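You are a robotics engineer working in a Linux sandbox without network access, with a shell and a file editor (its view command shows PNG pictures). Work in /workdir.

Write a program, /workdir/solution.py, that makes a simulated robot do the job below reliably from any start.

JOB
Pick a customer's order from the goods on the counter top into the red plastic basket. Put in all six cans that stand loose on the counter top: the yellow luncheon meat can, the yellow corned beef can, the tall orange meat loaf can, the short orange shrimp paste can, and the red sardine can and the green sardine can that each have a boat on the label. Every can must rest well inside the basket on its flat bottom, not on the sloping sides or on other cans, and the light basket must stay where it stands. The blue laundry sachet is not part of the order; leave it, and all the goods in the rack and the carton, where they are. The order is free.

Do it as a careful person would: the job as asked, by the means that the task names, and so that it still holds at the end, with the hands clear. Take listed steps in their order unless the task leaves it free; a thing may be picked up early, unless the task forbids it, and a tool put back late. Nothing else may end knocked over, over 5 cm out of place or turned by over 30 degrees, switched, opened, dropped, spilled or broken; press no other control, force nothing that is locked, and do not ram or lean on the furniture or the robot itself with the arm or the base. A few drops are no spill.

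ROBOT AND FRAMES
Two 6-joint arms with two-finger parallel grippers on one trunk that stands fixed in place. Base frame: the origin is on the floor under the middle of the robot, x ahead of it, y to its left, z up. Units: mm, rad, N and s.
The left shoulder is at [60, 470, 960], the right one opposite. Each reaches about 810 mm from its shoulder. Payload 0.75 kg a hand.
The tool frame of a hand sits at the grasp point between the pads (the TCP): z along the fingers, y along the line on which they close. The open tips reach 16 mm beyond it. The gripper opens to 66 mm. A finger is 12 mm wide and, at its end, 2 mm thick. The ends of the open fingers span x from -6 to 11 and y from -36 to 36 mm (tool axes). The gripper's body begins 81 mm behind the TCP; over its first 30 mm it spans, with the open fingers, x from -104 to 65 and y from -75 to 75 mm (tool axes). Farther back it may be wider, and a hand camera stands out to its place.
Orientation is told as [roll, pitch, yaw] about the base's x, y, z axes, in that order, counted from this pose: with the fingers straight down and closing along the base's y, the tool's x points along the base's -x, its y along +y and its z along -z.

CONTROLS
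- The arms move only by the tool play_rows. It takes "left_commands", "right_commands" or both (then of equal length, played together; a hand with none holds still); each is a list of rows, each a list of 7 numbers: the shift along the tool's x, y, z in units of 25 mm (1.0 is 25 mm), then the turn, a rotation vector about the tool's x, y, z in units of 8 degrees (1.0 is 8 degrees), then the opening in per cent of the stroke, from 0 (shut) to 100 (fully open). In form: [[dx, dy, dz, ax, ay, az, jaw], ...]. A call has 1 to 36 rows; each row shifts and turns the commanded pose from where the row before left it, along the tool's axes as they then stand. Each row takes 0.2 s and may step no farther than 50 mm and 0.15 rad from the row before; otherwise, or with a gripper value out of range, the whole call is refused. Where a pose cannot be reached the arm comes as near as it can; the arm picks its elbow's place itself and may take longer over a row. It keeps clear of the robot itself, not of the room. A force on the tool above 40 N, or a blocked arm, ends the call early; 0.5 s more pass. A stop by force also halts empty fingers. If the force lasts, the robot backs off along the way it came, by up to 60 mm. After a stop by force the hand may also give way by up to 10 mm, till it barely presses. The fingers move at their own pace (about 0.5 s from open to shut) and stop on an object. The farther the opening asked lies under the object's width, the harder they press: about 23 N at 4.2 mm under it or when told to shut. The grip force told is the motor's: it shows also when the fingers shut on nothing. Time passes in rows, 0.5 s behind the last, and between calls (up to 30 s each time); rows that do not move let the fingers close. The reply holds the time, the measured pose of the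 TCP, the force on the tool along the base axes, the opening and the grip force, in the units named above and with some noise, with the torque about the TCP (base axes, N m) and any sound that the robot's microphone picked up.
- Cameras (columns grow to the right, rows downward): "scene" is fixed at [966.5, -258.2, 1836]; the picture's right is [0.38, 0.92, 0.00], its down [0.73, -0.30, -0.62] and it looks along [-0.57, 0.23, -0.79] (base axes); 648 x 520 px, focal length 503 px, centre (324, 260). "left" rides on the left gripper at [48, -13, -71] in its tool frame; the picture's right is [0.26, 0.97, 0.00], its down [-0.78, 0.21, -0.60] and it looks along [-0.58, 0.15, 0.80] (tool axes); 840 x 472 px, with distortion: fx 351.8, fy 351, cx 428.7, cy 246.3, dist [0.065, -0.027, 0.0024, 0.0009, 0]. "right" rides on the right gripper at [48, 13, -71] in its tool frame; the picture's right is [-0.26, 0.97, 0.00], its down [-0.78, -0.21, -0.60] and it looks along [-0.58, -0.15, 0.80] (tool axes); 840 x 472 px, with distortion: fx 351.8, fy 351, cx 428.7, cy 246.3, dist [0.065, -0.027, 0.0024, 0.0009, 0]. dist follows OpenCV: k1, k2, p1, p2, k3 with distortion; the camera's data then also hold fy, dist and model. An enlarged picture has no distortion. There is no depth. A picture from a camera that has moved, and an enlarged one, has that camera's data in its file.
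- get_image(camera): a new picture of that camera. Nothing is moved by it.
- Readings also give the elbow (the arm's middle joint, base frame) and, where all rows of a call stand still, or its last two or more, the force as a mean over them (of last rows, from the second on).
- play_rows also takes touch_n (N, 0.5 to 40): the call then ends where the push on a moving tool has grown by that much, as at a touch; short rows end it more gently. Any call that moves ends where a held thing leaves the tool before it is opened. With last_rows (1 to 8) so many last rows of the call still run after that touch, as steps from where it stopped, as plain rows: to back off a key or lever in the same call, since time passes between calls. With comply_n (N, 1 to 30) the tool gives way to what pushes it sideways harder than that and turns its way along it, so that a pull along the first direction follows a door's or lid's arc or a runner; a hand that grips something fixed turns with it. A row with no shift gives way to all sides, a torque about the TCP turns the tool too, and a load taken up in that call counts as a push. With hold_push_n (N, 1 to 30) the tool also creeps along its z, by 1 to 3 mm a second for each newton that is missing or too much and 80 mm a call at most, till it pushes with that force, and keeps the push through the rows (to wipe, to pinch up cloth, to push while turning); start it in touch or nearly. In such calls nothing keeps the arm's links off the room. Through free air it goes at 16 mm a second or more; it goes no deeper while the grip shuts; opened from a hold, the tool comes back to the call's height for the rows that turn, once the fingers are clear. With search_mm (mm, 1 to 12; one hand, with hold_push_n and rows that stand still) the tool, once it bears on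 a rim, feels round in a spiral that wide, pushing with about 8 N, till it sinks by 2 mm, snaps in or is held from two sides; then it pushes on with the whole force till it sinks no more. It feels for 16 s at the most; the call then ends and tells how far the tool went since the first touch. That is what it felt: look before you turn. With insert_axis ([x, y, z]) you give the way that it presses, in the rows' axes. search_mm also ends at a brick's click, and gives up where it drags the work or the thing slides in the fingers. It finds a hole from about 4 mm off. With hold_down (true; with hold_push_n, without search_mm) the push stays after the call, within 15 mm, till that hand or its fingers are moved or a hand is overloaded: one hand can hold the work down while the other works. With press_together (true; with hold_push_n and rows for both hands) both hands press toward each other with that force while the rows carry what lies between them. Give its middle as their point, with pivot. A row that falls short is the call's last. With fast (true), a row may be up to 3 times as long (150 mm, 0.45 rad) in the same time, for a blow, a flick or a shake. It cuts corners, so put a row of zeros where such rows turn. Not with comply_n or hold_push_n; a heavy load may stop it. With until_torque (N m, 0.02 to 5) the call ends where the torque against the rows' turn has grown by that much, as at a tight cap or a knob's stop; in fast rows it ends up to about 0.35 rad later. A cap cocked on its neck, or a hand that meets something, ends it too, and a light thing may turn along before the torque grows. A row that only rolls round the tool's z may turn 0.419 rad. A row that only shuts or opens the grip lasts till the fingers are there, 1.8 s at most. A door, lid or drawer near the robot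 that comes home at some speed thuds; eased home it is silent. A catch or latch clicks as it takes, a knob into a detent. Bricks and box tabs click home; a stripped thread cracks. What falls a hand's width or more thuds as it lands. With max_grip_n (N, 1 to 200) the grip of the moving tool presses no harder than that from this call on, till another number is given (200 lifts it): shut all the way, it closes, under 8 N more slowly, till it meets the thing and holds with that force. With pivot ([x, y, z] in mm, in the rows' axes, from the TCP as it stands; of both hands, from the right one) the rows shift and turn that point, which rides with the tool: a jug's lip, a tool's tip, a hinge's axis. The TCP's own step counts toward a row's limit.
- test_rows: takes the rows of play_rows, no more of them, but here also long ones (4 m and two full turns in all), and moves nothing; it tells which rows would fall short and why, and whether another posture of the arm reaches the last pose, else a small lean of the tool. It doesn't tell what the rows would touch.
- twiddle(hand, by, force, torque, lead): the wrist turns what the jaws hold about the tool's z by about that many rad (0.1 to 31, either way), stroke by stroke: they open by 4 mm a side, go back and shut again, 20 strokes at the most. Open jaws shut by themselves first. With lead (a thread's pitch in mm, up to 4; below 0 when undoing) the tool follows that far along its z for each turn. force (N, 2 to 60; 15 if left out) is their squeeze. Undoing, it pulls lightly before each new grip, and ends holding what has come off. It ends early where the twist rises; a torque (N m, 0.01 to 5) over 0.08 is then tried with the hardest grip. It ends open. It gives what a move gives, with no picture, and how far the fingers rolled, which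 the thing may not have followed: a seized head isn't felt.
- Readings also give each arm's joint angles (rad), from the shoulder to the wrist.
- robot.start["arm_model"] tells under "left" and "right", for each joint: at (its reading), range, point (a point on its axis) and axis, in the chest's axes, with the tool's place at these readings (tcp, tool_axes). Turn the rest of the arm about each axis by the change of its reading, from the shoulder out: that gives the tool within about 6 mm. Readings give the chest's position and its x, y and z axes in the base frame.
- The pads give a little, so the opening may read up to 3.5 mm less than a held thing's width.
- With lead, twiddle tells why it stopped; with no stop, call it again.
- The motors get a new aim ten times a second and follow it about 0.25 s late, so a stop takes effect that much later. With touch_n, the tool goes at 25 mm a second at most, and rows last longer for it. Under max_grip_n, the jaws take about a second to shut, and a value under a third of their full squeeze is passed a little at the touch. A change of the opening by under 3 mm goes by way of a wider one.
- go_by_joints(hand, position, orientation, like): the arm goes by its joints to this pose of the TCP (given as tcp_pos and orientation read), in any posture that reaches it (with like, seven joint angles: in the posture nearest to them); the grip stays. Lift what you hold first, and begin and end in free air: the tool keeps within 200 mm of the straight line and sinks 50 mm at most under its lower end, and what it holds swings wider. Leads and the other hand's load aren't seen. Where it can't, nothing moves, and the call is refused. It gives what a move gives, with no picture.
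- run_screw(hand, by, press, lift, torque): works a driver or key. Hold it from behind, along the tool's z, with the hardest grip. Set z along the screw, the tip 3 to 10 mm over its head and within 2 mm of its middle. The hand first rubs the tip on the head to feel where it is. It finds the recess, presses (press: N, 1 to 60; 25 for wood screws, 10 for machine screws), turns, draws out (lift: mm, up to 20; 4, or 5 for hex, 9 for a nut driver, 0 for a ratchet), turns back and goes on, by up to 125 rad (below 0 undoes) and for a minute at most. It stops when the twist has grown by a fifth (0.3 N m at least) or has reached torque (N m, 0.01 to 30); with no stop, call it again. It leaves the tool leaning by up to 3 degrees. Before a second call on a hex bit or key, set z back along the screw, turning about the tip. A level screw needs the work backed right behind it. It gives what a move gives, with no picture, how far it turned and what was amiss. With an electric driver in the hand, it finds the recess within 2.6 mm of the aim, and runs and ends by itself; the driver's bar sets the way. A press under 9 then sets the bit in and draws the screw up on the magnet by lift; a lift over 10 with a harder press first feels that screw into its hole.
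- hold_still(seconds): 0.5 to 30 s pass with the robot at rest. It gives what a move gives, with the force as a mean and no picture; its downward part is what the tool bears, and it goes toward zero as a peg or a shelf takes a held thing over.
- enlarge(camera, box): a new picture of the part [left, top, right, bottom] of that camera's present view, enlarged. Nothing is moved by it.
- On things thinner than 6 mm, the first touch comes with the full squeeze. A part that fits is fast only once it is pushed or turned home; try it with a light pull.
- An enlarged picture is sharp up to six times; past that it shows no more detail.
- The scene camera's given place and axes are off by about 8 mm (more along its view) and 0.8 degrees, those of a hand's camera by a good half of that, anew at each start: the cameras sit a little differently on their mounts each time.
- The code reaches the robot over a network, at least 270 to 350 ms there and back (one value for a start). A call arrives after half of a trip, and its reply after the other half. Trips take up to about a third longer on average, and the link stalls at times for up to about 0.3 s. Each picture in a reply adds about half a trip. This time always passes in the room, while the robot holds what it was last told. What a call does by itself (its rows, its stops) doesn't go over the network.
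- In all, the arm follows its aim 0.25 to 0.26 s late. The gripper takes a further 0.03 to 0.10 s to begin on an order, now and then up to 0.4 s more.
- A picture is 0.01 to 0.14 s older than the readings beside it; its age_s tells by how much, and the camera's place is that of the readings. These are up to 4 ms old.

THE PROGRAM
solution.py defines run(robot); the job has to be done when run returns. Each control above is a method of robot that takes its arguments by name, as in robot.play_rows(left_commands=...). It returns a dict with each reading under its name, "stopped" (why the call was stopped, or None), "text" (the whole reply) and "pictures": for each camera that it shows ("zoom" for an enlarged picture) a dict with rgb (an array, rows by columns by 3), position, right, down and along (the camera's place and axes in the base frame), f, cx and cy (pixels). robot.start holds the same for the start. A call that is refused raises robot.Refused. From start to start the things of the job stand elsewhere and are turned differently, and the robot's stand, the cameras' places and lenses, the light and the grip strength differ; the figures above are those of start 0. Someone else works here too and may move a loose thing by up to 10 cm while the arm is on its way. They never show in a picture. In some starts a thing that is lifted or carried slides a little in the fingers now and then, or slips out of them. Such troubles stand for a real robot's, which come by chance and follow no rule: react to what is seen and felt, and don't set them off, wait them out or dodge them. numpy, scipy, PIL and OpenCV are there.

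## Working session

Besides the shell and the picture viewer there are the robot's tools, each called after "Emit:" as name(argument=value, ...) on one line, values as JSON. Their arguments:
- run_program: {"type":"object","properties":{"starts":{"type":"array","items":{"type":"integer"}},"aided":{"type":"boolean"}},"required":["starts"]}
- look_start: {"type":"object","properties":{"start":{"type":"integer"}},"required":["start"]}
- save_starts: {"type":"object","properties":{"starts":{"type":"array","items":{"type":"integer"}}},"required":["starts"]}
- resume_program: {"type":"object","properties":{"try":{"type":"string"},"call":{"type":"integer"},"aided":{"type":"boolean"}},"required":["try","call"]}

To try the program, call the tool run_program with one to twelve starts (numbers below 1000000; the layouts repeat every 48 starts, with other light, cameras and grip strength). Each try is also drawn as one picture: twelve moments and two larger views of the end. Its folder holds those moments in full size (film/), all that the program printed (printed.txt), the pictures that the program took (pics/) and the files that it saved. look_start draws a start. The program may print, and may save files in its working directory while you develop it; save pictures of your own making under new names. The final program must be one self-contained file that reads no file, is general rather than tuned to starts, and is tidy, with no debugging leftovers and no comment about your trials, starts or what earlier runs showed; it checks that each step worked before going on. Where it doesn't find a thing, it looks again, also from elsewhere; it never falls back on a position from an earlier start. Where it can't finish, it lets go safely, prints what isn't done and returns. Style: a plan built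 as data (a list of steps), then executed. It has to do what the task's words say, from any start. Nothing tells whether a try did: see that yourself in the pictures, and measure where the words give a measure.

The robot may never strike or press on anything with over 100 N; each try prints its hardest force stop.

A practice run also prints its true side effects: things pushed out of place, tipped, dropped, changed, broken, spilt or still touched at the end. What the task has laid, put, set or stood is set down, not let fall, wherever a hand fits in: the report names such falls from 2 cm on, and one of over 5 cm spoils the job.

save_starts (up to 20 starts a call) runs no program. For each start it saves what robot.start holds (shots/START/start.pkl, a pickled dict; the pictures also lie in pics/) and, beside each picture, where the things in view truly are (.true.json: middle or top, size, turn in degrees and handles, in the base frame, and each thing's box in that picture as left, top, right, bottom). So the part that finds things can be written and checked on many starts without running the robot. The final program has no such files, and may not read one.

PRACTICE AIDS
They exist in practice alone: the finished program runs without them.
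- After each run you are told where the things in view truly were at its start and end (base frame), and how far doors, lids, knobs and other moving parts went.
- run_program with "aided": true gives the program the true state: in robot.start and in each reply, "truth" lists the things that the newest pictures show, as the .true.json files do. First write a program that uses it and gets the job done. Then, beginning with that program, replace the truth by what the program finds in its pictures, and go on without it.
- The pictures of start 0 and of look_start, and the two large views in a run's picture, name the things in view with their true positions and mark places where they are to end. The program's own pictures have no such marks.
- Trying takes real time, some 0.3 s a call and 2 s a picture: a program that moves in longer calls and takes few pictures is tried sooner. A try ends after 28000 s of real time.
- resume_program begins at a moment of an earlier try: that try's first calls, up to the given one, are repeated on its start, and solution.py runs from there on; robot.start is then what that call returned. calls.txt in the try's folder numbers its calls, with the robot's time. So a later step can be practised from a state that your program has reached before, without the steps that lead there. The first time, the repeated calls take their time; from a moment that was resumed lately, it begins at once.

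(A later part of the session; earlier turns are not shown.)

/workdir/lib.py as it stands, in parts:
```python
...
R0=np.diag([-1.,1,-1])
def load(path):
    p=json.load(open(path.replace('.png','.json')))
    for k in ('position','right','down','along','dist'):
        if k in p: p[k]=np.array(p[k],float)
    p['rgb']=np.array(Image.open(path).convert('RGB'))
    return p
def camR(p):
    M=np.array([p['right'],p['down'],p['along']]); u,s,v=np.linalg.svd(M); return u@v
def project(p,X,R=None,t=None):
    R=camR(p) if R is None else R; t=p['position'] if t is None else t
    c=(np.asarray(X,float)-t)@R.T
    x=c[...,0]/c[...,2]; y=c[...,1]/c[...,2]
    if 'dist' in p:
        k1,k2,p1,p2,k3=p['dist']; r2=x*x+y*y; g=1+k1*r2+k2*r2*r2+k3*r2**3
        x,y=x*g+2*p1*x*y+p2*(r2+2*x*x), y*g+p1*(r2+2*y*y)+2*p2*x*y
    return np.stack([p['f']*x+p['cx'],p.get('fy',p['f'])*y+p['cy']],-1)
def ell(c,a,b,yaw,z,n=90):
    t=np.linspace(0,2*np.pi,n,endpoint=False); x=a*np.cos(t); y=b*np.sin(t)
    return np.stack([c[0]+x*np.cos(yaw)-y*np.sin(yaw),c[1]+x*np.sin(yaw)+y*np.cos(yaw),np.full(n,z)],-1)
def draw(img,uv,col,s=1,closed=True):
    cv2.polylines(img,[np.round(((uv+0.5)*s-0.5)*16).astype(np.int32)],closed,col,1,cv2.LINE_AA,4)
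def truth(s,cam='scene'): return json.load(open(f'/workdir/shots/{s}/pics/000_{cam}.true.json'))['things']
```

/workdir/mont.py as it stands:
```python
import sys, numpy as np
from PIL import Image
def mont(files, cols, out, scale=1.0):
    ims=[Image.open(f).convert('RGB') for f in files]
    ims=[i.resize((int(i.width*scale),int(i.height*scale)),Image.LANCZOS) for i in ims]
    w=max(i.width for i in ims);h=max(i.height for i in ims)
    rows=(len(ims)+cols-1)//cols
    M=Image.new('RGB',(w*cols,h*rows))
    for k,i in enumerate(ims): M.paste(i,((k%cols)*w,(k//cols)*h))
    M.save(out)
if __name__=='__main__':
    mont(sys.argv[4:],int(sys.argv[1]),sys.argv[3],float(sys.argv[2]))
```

View /workdir/v/a.png

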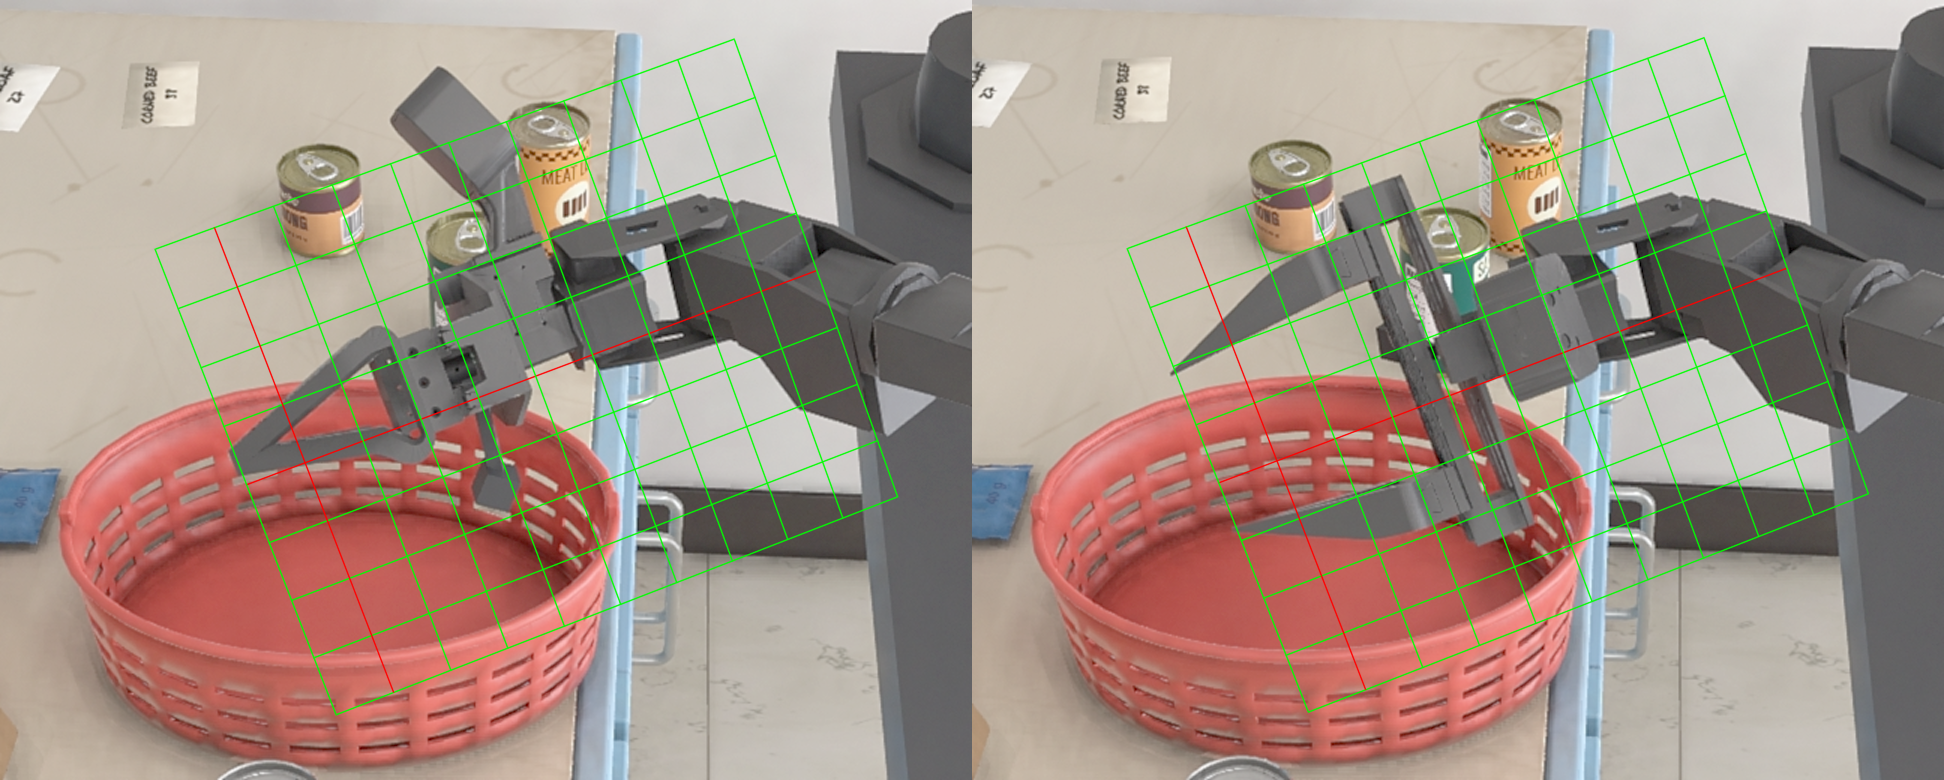

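```bash
cd /workdir; cat > t2.py <<'E'
from lib import *
from scipy.optimize import least_squares
def truecam(s):
    p=load(f'shots/{s}/pics/000_scene.png'); R=camR(p); T=[t for t in truth(s) if t['name'].endswith('can') and 'fish' not in t['name']]
    def res(q):
        Rq=R@Rot.from_rotvec(q[:3]).as_matrix().T; out=[]
        for t in T:
            P=np.vstack([ell(t['centre'],27,27,0,z,40) for z in t['foot_top_z']])
            uv=project(p,P,Rq,p['position']+q[3:6]); b=t['box']
            out+=list((uv.min(0)+uv.max(0))/2-[(b[0]+b[2])/2,(b[1]+b[3])/2])
        return np.r_[out,q[:3]/0.014*0.5,q[3:6]/8*0.5]
    r=least_squares(res,np.zeros(6)); q=r.x
    return R@Rot.from_rotvec(q[:3]).as_matrix().T,p['position']+q[3:6],q,r.fun
if __name__=='__main__':
    for s in range(0,36):
        R,t,q,f=truecam(s); print(s,np.degrees(q[:3]).round(2),q[3:].round(1),np.abs(f[:-6]).max().round(2))
    out=[]
    for s,f in ((5,'runs/004_start5/pics/001_zoom.png'),(0,'runs/003_start0/pics/012_zoom.png')):
        R,t,q,_=truecam(s); p=load(f); b=[x for x in truth(s) if x['name']=='plastic basket'][0]
        k=1.5; im=cv2.resize(p['rgb'],None,fx=k,fy=k,interpolation=cv2.INTER_CUBIC); im=(255*(im/255.)**0.7).astype(np.uint8)
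        y=np.radians(b['yaw'])
        draw(im,project(p,ell(b['centre'],137,102,y,1003),R,t),(0,255,0),k)
        draw(im,project(p,ell(b['centre'],115,80,y,923),R,t),(0,255,255),k)
        out.append(im)
    Image.fromarray(np.hstack(out)).save('v/a.png')
E
python3 t2.py
```

```text
0 [-0.02 -0.31 -0.43] [7.5 0.9 5.6] 0.25
1 [ 0.31 -0.22  0.44] [-1.4 11.  -7.8] 0.38
2 [ 0.12 -0.54  0.6 ] [ 6.6  4.4 -5.9] 0.39
3 [-0.02  0.31  0.1 ] [-12.   -6.    9.1] 0.47
4 [-0.4  -0.72  0.57] [-8.7 -6.8  4. ] 4.88
5 [-0.05 -0.21  0.26] [ -4.7  13.2 -10.7] 2.62
6 [ 0.5   0.09 -0.51] [-5.4  5.  -6.8] 0.29
7 [ 0.12 -0.34 -0.31] [-7.9 -4.8 -2.4] 1.07
8 [-0.18 -0.3  -0.19] [-1.8 10.7 -9.3] 1.31
9 [-0.42 -0.73  0.14] [2.  8.  3.4] 0.5
10 [ 0.5   0.07 -0.89] [-10.7  -5.9   9.9] 0.48
11 [ 0.25  0.55 -0.42] [-3.1  8.4 -1.5] 0.24
12 [-0.39 -0.37 -0.15] [-7.1  4.3 -0.9] 0.63
13 [ 0.32  0.38 -0.13] [ 1.6 -9.9 -3.8] 0.24
14 [-0.01 -0.65 -0.3 ] [-1.5  4.1 -1.4] 1.03
15 [ 0.89 -1.64  0.67] [-11.5  -1.1  -8.4] 1.36
16 [-0.54  0.05 -0.23] [ 3.3  8.2 -6.7] 0.44
17 [-0.19 -0.47 -0.26] [-5.4  6.   8.4] 0.34
18 [-0.52  0.71 -0.16] [ 2.   2.8 -9.3] 0.36
19 [-0.28  0.2  -0.11] [-11.7   1.  -18.9] 0.37
20 [-0.04 -0.45 -0.48] [ 9.1 10.4 -2.1] 0.72
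21 [-0.02  0.38  0.77] [ -4.6   6.4 -12.7] 0.22
22 [-0.74 -0.45 -0.34] [-2.  -1.8  9.4] 1.25
23 [-0.36  0.04  0.63] [-0.1  0.8  1.7] 0.31
24 [ 0.22  0.44 -0.52] [-5.3  0.5 -4.9] 0.4
25 [-0.28  0.11  0.28] [ 7.3 -7.4 -2.6] 0.32
26 [-0.17 -0.19  0.59] [2.  4.6 4.6] 0.41
27 [-0.56 -0.14  0.15] [2.6 4.  2.2] 1.63
28 [-0.16  0.1   0.52] [-1.1  1.5 -1.3] 0.88
29 [-0.05  0.2   0.99] [ -4.6 -12.    3.3] 0.43
30 [-0.66 -0.53 -0.37] [ 4.7 -6.   6.9] 0.55
31 [ 0.3   0.2  -0.58] [ 4.9  4.1 -3.7] 0.38
32 [-0.72  0.02 -0.07] [ 0.3  4.1 -6.5] 0.35
33 [ 0.92  0.03 -0.17] [ 4.2  8.4 -3.4] 0.22
34 [-1.98  2.35  0.78] [ 34.3  13.3 -32.4] 6.38
35 [-0.64 -0.69  0.17] [8.  1.9 1.1] 0.46
```

View /workdir/v/a.png

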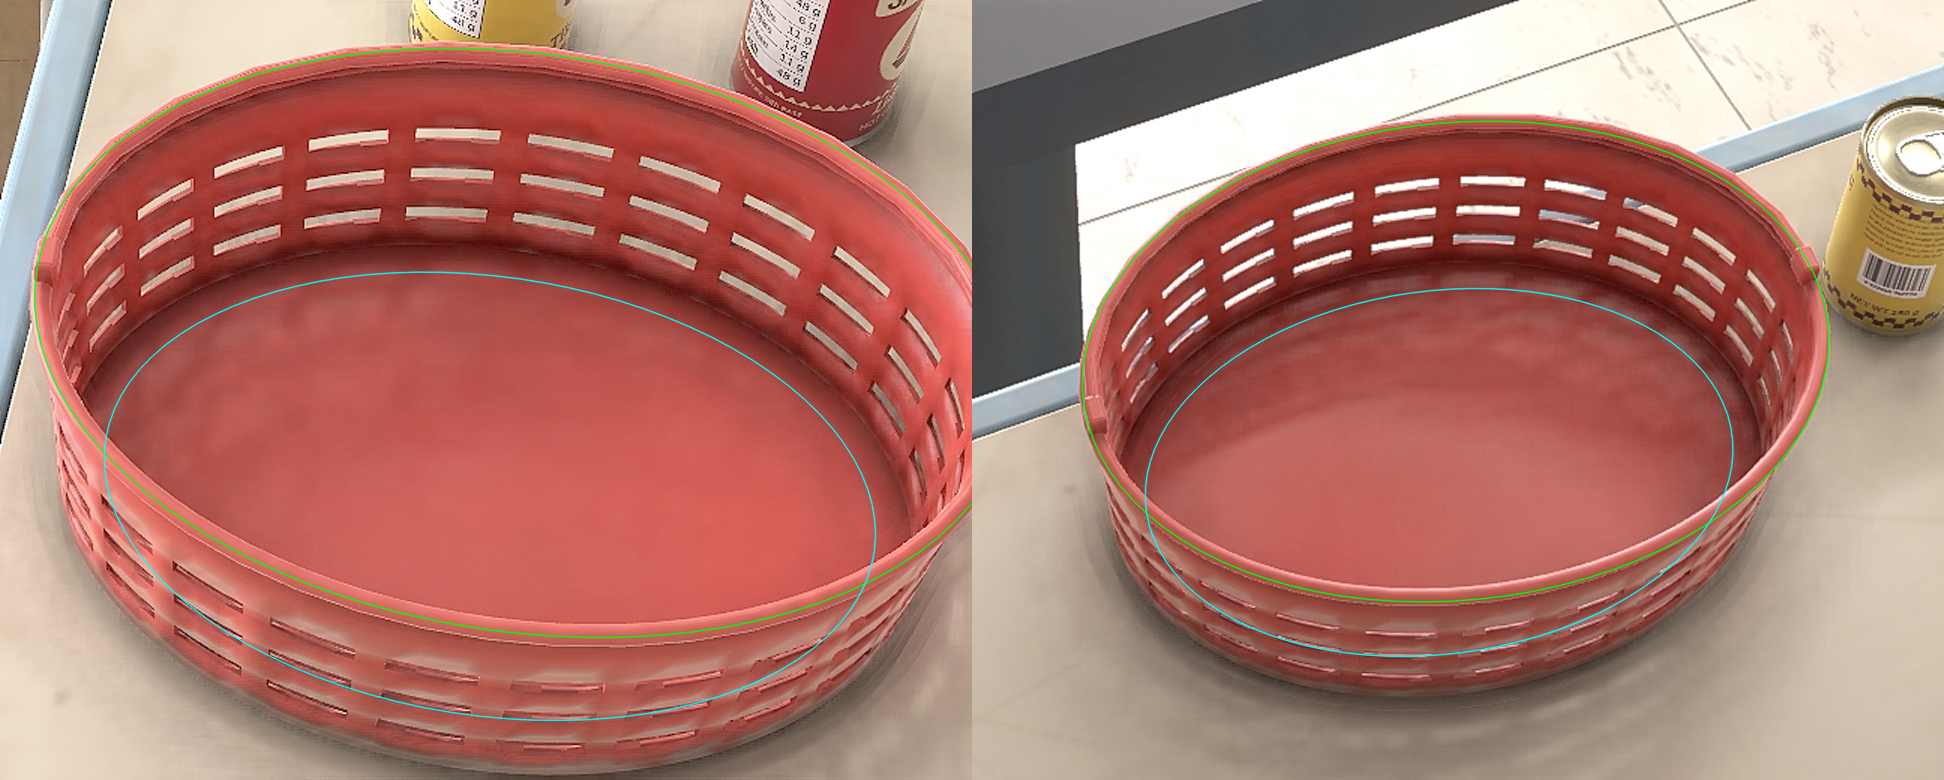

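```bash
cd /workdir; cat > t3.py <<'E'
from t2 import *
out=[]
for s,f in ((5,'runs/004_start5/pics/001_zoom.png'),(11,'runs/005_start11/pics/002_zoom.png')):
    R,t,q,_=truecam(s); p=load(f); b=[x for x in truth(s) if x['name']=='plastic basket'][0]
    k=1.5 if s==5 else 2.3; im=cv2.resize(p['rgb'],None,fx=k,fy=k,interpolation=cv2.INTER_CUBIC); im=np.clip(255*(im/200.)**0.6,0,255).astype(np.uint8)
    y=np.radians(b['yaw'])
    for (a,bb,z,col) in ((137,102,1003,(0,255,0)),(129,94,1003,(0,0,255)),(122,90,923,(0,255,255)),(126,93,925,(255,255,0))):
        for u in project(p,ell(b['centre'],a,bb,y,z,72),R,t): cv2.circle(im,tuple(np.round((u+.5)*k-.5).astype(int).tolist()),1,col,-1)
    out.append(im if s==5 else im[-780:,:972])
Image.fromarray(np.hstack(out)).save('v/a.png')
E
python3 t3.py
```

```text
(no output)
```

View /workdir/v/a.png

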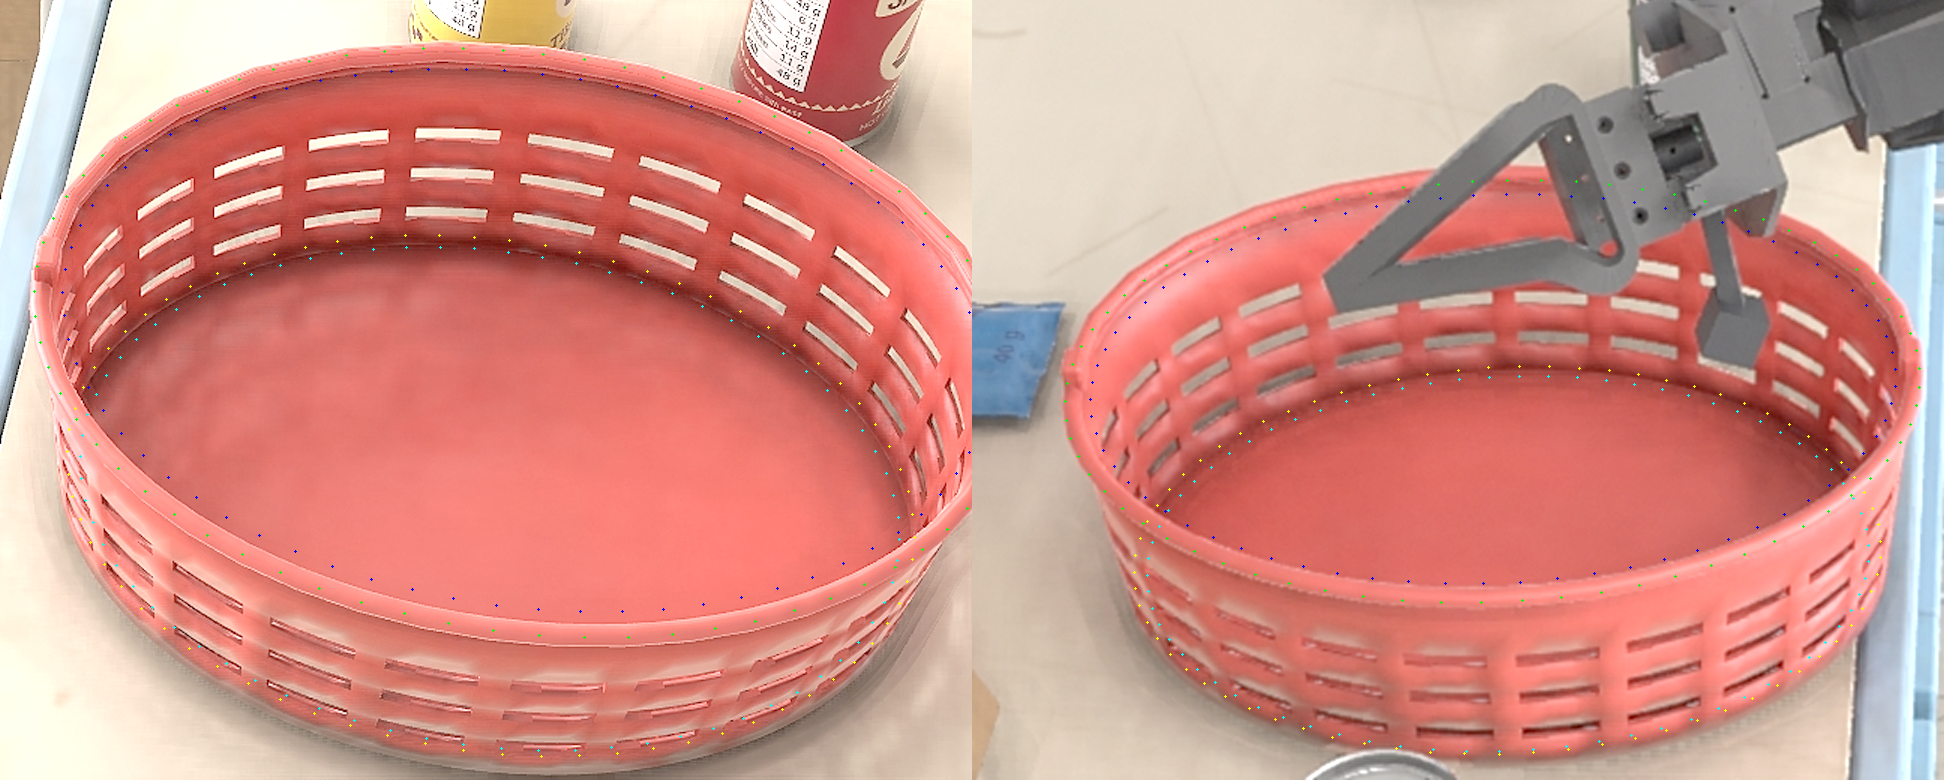

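```bash
cd /workdir; cat > mot.py <<'E'
from lib import *
def tool(yaw,tilt):
    return Rot.from_euler('xyz',[0,-tilt,yaw]).as_matrix()@R0
def eul(R): return Rot.from_matrix(R@R0).as_euler('xyz').tolist()
def pose(r,h): return np.array(r[h+'_tcp_pos']),Rot.from_euler('xyz',r[h+'_orientation']).as_matrix()@R0
def rows_between(p,R,p1,R1,jaw,step=30,turn=0.1):
    w=Rot.from_matrix(R.T@R1).as_rotvec(); n=max(1,int(np.ceil(max(np.linalg.norm(p1-p)/step,np.linalg.norm(w)/turn))))
    out=[]
    for i in range(n):
        Ri=R@Rot.from_rotvec(w*i/n).as_matrix()
        out.append([*(Ri.T@(p1-p)/n/25),*(w/n/np.radians(8)),jaw])
    return [[float(x) for x in r] for r in out]
SH={'left':np.array([60,470,960.]),'right':np.array([60,-470,960.])}
class Arm:
    def __init__(s,robot,h):
        s.robot=robot;s.h=h;s.r=robot.start;s.p,s.R=pose(s.r,h);s.jaw=100
    def play(s,rows,**k):
        for i in range(0,len(rows),36):
            s.r=s.robot.play_rows(**{s.h+'_commands':rows[i:i+36]},**k)
        return s.r
    def go(s,p,R=None,step=30,tag='',**k):
        p=np.array(p,float);R=s.R if R is None else R
        s.play(rows_between(s.p,s.R,p,R,s.jaw,step),**k); s.p,s.R=p,R
        s.rep(tag)
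    def rep(s,tag):
        q,Q=pose(s.r,s.h)
        print(f'{tag:8s} t{s.r["time"]:.1f} cmd',s.p.round(1),'err',(q-s.p).round(1),np.degrees(Rot.from_matrix(Q@s.R.T).as_rotvec()).round(1),'F',s.r[s.h+'_contact_force'],'w',s.r[s.h+'_grip_width'],s.r[s.h+'_finger_force'],s.r['stopped'] or '')
    def grip(s,j,n=3,**k):
        s.jaw=j; s.play([[0,0,0,0,0,0,j]]*n,**k); s.rep('grip')
def radial(h,p): return np.arctan2(p[1]-SH[h][1],p[0]-SH[h][0])
def thing(r,name,near=None):
    T=[t for t in r['truth'] if t['name']==name]
    if near is not None: T.sort(key=lambda t:np.linalg.norm(np.array(t['centre'][:2])-near[:2]))
    return T[0] if T else None
E
cat > solution.py <<'E'
import sys
sys.path.insert(0,'/workdir')
from mot import *
np.set_printoptions(suppress=True,linewidth=200)
def run(robot):
    log=[]
    def snap(a,tag):
        r=robot.get_image(camera=a.h); log.append((tag,a.h,a.r,r)); return r
    for h,name in (('left','corned beef can'),('right','meat loaf can')):
        a=Arm(robot,h); t=thing(robot.start,name); c=np.array(t['centre']); b=thing(robot.start,'plastic basket')
        tilt=np.radians(30); R=tool(radial(h,c),tilt); g=np.array([c[0],c[1],995.])
        a.go(g-R[:,2]*130,R,tag='far'); snap(a,'far')
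        for i in range(2): a.grip(100,2)
        a.go(g-R[:,2]*70,R,tag='near'); snap(a,'near')
        a.go(g-R[:,2]*40,R,tag='near2'); snap(a,'near2')
        a.go(g,R,step=10,tag='at',touch_n=15); r=snap(a,'at'); print(thing(r,name))
        a.grip(0); r=snap(a,'shut'); print(thing(r,name))
        def probe(tag):
            r=robot.get_image(camera='scene'); t=thing(r,name); q,Q=pose(a.r,h)
            if t: print('   true-read world',(np.array(t['centre'])-q).round(1),'tool',(Q.T@(np.array(t['centre'])-q)).round(1),'tilt',t['tilt'],'yaw rel',round(t['yaw']-np.degrees(a.r[h+'_orientation'][2]),1))
        probe('shut')
        a.go(g+[0,0,110],tag='lift'); probe(''); snap(a,'lift')
        u=np.array([b['centre'][0],b['centre'][1]+(40 if h=='left' else -40),1105.]); 
        for d in ([-80,0,0],[0,0,0],[-60,0,0]):
            a.go(u+d,tool(radial(h,u+d),tilt+(0.15 if h=='right' else 0)),tag='over'); probe('')
        snap(a,'over')
        a.go(u+[-30,0,-90],tool(radial(h,u+[-30,0,0]),tilt),step=15,tag='low'); probe(''); snap(a,'low')
        a.go(a.p+[0,0,-40],step=5,tag='touch',touch_n=5); probe(''); print(a.r['text'][:0]); snap(a,'touch')
        a.grip(0,2); a.grip(100); probe('')
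        a.go(a.p-a.R[:,2]*60+[0,0,30],tag='away'); probe('')
        a.go([300,SH[h][1],1160],tool(0,0),tag='home')
    pickle.dump(log,open('log.pkl','wb'))
E
```

```text
(no output)
```

Emit:
run_program(starts=[0], aided=true)

```text
start 0: the program ran to its end; ended at 81 s after 70 calls; force stops 0; side effects: none; picture: runs/006_start0/film.png
truly, at the start (base frame, mm): shrimp paste can middle [581.0, -216.0, 947.0], turned -178.0 degrees; plastic basket middle [489.0, 59.0, 963.0], turned -99.0 degrees; luncheon meat can middle [480.0, 264.0, 964.0], turned -73.0 degrees; boat-label sardine can middle [411.0, -214.0, 964.0], turned 5.0 degrees; boat-label sardine can middle [631.0, 334.0, 964.0], turned 29.0 degrees; corned beef can middle [444.0, 421.0, 964.0], turned 23.0 degrees; meat loaf can middle [417.0, -308.0, 964.0], turned -47.0 degrees; red basket handle middle [425.0, 69.0, 1010.0], turned to -0.0 degrees (shut 0.0, open 180.0)
truly, at the end (base frame, mm): shrimp paste can middle [581.0, -216.0, 947.0], turned -178.0 degrees; plastic basket middle [489.0, 59.0, 963.0], turned -99.0 degrees; luncheon meat can middle [480.0, 264.0, 964.0], turned -73.0 degrees; boat-label sardine can middle [411.0, -214.0, 964.0], turned 5.0 degrees; boat-label sardine can middle [631.0, 334.0, 964.0], turned 29.0 degrees; corned beef can middle [456.0, 94.0, 967.0], turned -8.0 degrees; meat loaf can middle [455.0, 18.0, 967.0], turned -20.0 degrees; sardine carton front flap middle [693.0, 400.0, 983.0], turned to 248.0 degrees (shut 0.0, open 252.0)
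truly, parts that move: red basket handle turns from 0 (shut) to 180 (open) degrees: -0 at the start, -0 to -0 on the way, -0 at the end; card drawer slides from 0 (shut) to 280 (open) mm: 0 at the start, 0 to 0 on the way, 0 at the end; sardine carton front flap turns from 0 (shut) to 252 (open) degrees: 248 at the start, 248 to 248 on the way, 248 at the end; sardine carton left flap turns from 0 (shut) to 194 (open) degrees: 186 at the start, 186 to 186 on the way, 186 at the end; cloth drawer slides from 0 (shut) to 280 (open) mm: 0 at the start, 0 to 0 on the way, 0 at the end; sardine carton right flap turns from 0 (shut) to 194 (open) degrees: 186 at the start, 186 to 186 on the way, 186 at the end
308.  995.] err [-0.2  0.4  5.7] [ 0.1 -0.3  0. ] F [1.6, 2.0, 8.0] w 65.7 0.2 
{'name': 'meat loaf can', 'centre': [417.0, -308.0, 964.0], 'size': [54.0, 54.0, 88.0], 'yaw': -47.0, 'tilt': 0, 'foot_top_z': [920.0, 1007.0]}
grip     t53.9 cmd [ 417. -308.  995.] err [0.8 0.4 5. ] [ 0.2 -0.5 -0.1] F [0.7, -0.7, 6.9] w 53.1 23.1 
{'name': 'meat loaf can', 'centre': [417.0, -307.0, 964.0], 'size': [54.0, 54.0, 88.0], 'yaw': -47.0, 'tilt': 0, 'foot_top_z': [920.0, 1008.0]}
   true-read world [ -0.8   0.6 -36. ] tool [18.7  0.9 30.7] tilt 0 yaw rel -71.3
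lift     t56.6 cmd [ 417. -308. 1105.] err [  1.    2.  -14.3] [-0.9  1.9 -0.1] F [0.9, -1.5, -10.8] w 53.1 23.0 
   true-read world [ -2.    1.  -34.7] tool [17.5  1.7 30. ] tilt 2 yaw rel -70.3
over     t60.7 cmd [ 409.   19. 1105.] err [ 0.7 -2.  -8.5] [-0.9  0.  -0.4] F [-15.6, -21.8, -13.5] w 53.1 23.4 
   true-read world [  2.3   6.  -34.5] tool [16.2  2.  31. ] tilt 8 yaw rel -71.5
over     t62.8 cmd [ 489.   19. 1105.] err [-3.3  1.1 -4.3] [-0.5  0.  -0. ] F [-14.1, -15.1, -9.7] w 53.1 23.4 
   true-read world [  2.3   5.9 -36.7] tool [18.   2.4 32.5] tilt 8 yaw rel -71.0
over     t64.6 cmd [ 429.   19. 1105.] err [  0.7   5.4 -26.6] [-2.3  1.4 -0. ] F [18.0, 24.5, 9.3] w 53.1 22.7 
   true-read world [  0.3   4.6 -36.4] tool [18.2  2.7 31.7] tilt 6 yaw rel -71.1
low      t67.9 cmd [ 459.   19. 1015.] err [-3.2 -1.2 -6.7] [-0.9  0.4  0.2] F [-20.4, -23.6, -11.3] w 53.1 22.7 
   true-read world [ -1.8   1.2 -36.3] tool [17.8  2.3 31.6] tilt 1 yaw rel -71.1
touch    t70.3 cmd [459.  19. 975.] err [-2.9 -0.8 34. ] [-1.   0.5  0.1] F [-19.1, -24.2, -11.3] w 53.1 22.9 stopped in row 3 (right hand): the force on the tool changed by as much as was asked; the commanded pose now lies on the row's line, as far along as the tool got
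   true-read world [ -1.1   0.8 -36. ] tool [17.4  1.5 31.5] tilt 1 yaw rel -71.1

grip     t72.7 cmd [459.  19. 975.] err [-2.3 -0.9 36. ] [-0.9  0.4  0.2] F [-19.2, -24.4, -11.2] w 53.1 22.8 
grip     t74.3 cmd [459.  19. 975.] err [-1.6  0.  38.4] [-0.7  0.3  0.2] F [-18.6, -23.0, -9.1] w 66.3 0.0 
   true-read world [ -2.4  -1.  -46.4] tool [24.7  1.4 39.3] tilt 0 yaw rel -71.1
away     t76.3 cmd [ 440.    -4.2 1057. ] err [ 1.9  4.2 16.3] [-2.3  1.5  0.1] F [-2.7, -3.3, -10.6] w 66.3 0.0 
   true-read world [  13.1   18.  -106.3] tool [ 28.9   1.7 104.7] tilt 0 yaw rel -71.0
home     t81.2 cmd [ 300. -470. 1160.] err [ 4.  -0.3 36.3] [0.5 1.2 0.2] F [-1.2, 1.7, -11.5] w 66.3 0.0
```

```bash
cd /workdir; head -48 runs/006_start0/printed.txt | cut -c1-260; ls runs/006_start0/pics/*left.png
```

```text
far      t2.6 cmd [ 379.5  429.2 1107.6] err [ 2.9 -0.7 -3.6] [-0.5  1.2 -0.1] F [10.9, -2.2, 6.9] w 66.2 0.0 
grip     t4.4 cmd [ 379.5  429.2 1107.6] err [ 3.2 -0.  -4.1] [-0.5  0.7 -0. ] F [9.7, -2.5, 6.0] w 66.2 0.0 
grip     t5.6 cmd [ 379.5  429.2 1107.6] err [ 3.  -0.  -4.2] [-0.5  0.7 -0. ] F [9.9, -1.6, 5.2] w 66.2 0.0 
near     t6.9 cmd [ 409.3  425.4 1055.6] err [-3.1  0.8  4.9] [-0.8 -0.6  0.3] F [0.5, 0.9, 6.1] w 66.2 0.1 
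near2    t8.6 cmd [ 424.2  423.5 1029.6] err [-2.8  1.1  4.9] [-0.8 -0.6  0.3] F [0.4, 0.3, 7.4] w 66.2 0.1 
at       t11.5 cmd [444. 421. 995.] err [-1.   0.6  4. ] [-0.7 -0.6  0.3] F [0.9, 1.4, 7.3] w 66.2 0.1 
{'name': 'corned beef can', 'centre': [444.0, 421.0, 964.0], 'size': [54.0, 54.0, 88.0], 'yaw': 23.0, 'tilt': 0, 'foot_top_z': [920.0, 1007.0]}
grip     t13.6 cmd [444. 421. 995.] err [-0.8  0.1  3.3] [-0.8 -0.5  0.2] F [-5.3, 1.8, 1.5] w 53.0 23.1 
{'name': 'corned beef can', 'centre': [444.0, 421.0, 964.0], 'size': [54.0, 54.0, 88.0], 'yaw': 23.0, 'tilt': 0, 'foot_top_z': [920.0, 1008.0]}
   true-read world [  0.8  -0.1 -34.3] tool [16.8  0.4 29.9] tilt 0 yaw rel 29.7
lift     t16.2 cmd [ 444.  421. 1105.] err [ -0.2  -0.5 -16.2] [-0.4  2.2  0.2] F [2.2, -0.1, -10.1] w 52.8 22.7 
   true-read world [  0.2  -0.5 -33.8] tool [15.6 -0.1 30. ] tilt 3 yaw rel 32.7
over     t20.2 cmd [ 409.   99. 1105.] err [-0.7  3.6 -4.3] [0.1 0.4 0.3] F [-12.2, 12.2, -10.5] w 52.8 23.1 
   true-read world [ -2.3  -6.6 -35.7] tool [14.9 -6.1 32.6] tilt 1 yaw rel 33.3
over     t22.1 cmd [ 489.   99. 1105.] err [-3.9  1.3 -1.1] [ 0.2  0.4 -0.2] F [-16.1, 13.9, -12.3] w 52.3 22.7 
   true-read world [ -0.1  -5.3 -34.9] tool [14.3 -4.  32. ] tilt 1 yaw rel 33.0
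over     t24.0 cmd [ 429.   99. 1105.] err [  3.6  -3.2 -16.9] [1.5 1.7 0.2] F [15.1, -15.1, 6.3] w 52.2 22.8 
   true-read world [ -2.6  -4.8 -39.1] tool [16.8 -5.2 35.3] tilt 2 yaw rel 34.9
low      t27.1 cmd [ 459.   99. 1015.] err [-2.  -2.4  6.1] [-0.3 -0.2 -0.3] F [0.9, -1.8, 5.1] w 52.2 22.4 
   true-read world [  0.   -5.6 -39.1] tool [16.4 -4.  35.7] tilt 1 yaw rel 35.2
touch    t30.0 cmd [459.  99. 975.] err [-1.4 -1.1 30.1] [-0.2  0.1 -0.1] F [-5.8, 4.5, -4.9] w 52.2 22.0 stopped in row 5 (left hand): the force on the tool changed by as much as was asked; the commanded pose now lies on the row's line, as far along as the to
   true-read world [ -0.6  -4.9 -38.1] tool [16.6 -3.8 34.4] tilt 1 yaw rel 34.9

grip     t32.3 cmd [459.  99. 975.] err [-1.6 -0.8 30.1] [-0.1  0.1 -0.1] F [2.4, -2.5, 1.2] w 52.2 22.8 
grip     t34.6 cmd [459.  99. 975.] err [-1.6 -0.9 30.1] [-0.1  0.1 -0.1] F [4.0, -3.6, 3.7] w 66.2 0.1 
   true-read world [ -1.4  -4.1 -38.1] tool [17.5 -3.9 33.9] tilt 0 yaw rel 34.9
away     t36.5 cmd [ 437.   119.4 1057. ] err [ 0.9 -1.7 16.2] [ 1.   1.5 -0.1] F [0.5, -2.1, -7.6] w 66.2 0.1 
   true-read world [  18.1  -23.7 -106.2] tool [ 24.3  -4.5 107.5] tilt 0 yaw rel 34.9
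home     t40.6 cmd [ 300.  470. 1160.] err [ 5.4 -0.3 26.1] [-1.   0.8 -0.3] F [1.0, -1.3, -6.9] w 66.2 0.0 
far      t42.8 cmd [ 357.8 -334.9 1107.6] err [ 0.6 -0.5 -1.7] [-0.2  0.9 -0.4] F [11.1, 3.5, 8.0] w 65.7 0.1 
grip     t44.5 cmd [ 357.8 -334.9 1107.6] err [ 0.6  0.1 -2. ] [-0.2  0.8 -0.3] F [9.7, 2.4, 7.4] w 65.7 0.2 
grip     t45.8 cmd [ 357.8 -334.9 1107.6] err [ 0.4  0.1 -2.2] [-0.2  0.8 -0.2] F [8.8, 3.0, 5.5] w 65.7 0.0 
near     t47.2 cmd [ 385.1 -322.5 1055.6] err [-0.   0.3  5.2] [ 0.1 -0.3 -0.1] F [1.4, -1.7, 8.6] w 65.7 0.1 
near2    t48.9 cmd [ 398.8 -316.3 1029.6] err [-0.2  0.9  4.5] [ 0.1 -0.3 -0.1] F [1.7, 0.0, 7.1] w 65.7 0.1 
at       t51.8 cmd [ 417. -308.  995.] err [-0.2  0.4  5.7] [ 0.1 -0.3  0. ] F [1.6, 2.0, 8.0] w 65.7 0.2 
{'name': 'meat loaf can', 'centre': [417.0, -308.0, 964.0], 'size': [54.0, 54.0, 88.0], 'yaw': -47.0, 'tilt': 0, 'foot_top_z': [920.0, 1007.0]}
grip     t53.9 cmd [ 417. -308.  995.] err [0.8 0.4 5. ] [ 0.2 -0.5 -0.1] F [0.7, -0.7, 6.9] w 53.1 23.1 
{'name': 'meat loaf can', 'centre': [417.0, -307.0, 964.0], 'size': [54.0, 54.0, 88.0], 'yaw': -47.0, 'tilt': 0, 'foot_top_z': [920.0, 1008.0]}
   true-read world [ -0.8   0.6 -36. ] tool [18.7  0.9 30.7] tilt 0 yaw rel -71.3
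lift     t56.6 cmd [ 417. -308. 1105.] err [  1.    2.  -14.3] [-0.9  1.9 -0.1] F [0.9, -1.5, -10.8] w 53.1 23.0 
   true-read world [ -2.    1.  -34.7] tool [17.5  1.7 30. ] tilt 2 yaw rel -70.3
over     t60.7 cmd [ 409.   19. 1105.] err [ 0.7 -2.  -8.5] [-0.9  0.  -0.4] F [-15.6, -21.8, -13.5] w 53.1 23.4 
   true-read world [  2.3   6.  -34.5] tool [16.2  2.  31. ] tilt 8 yaw rel -71.5
over     t62.8 cmd [ 489.   19. 1105.] err [-3.3  1.1 -4.3] [-0.5  0.  -0. ] F [-14.1, -15.1, -9.7] w 53.1 23.4 
   true-read world [  2.3   5.9 -36.7] tool [18.   2.4 32.5] tilt 8 yaw rel -71.0
over     t64.6 cmd [ 429.   19. 1105.] err [  0.7   5.4 -26.6] [-2.3  1.4 -0. ] F [18.0, 24.5, 9.3] w 53.1 22.7 
   true-read world [  0.3   4.6 -36.4] tool [18.2  2.7 31.7] tilt 6 yaw rel -71.1
low      t67.9 cmd [ 459.   19. 1015.] err [-3.2 -1.2 -6.7] [-0.9  0.4  0.2] F [-20.4, -23.6, -11.3] w 53.1 22.7 
runs/006_start0/pics/000_left.png
runs/006_start0/pics/002_left.png
runs/006_start0/pics/007_left.png
runs/006_start0/pics/009_left.png
runs/006_start0/pics/012_left.png
runs/006_start0/pics/014_left.png
runs/006_start0/pics/018_left.png
runs/006_start0/pics/025_left.png
runs/006_start0/pics/028_left.png
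runs/006_start0/pics/031_left.png
```

```bash
cd /workdir; python3 mont.py 3 0.75 v/a.png runs/006_start0/pics/{002,007,009,012,014,018,025,028,031}_left.png
```

```text
(no output)
```

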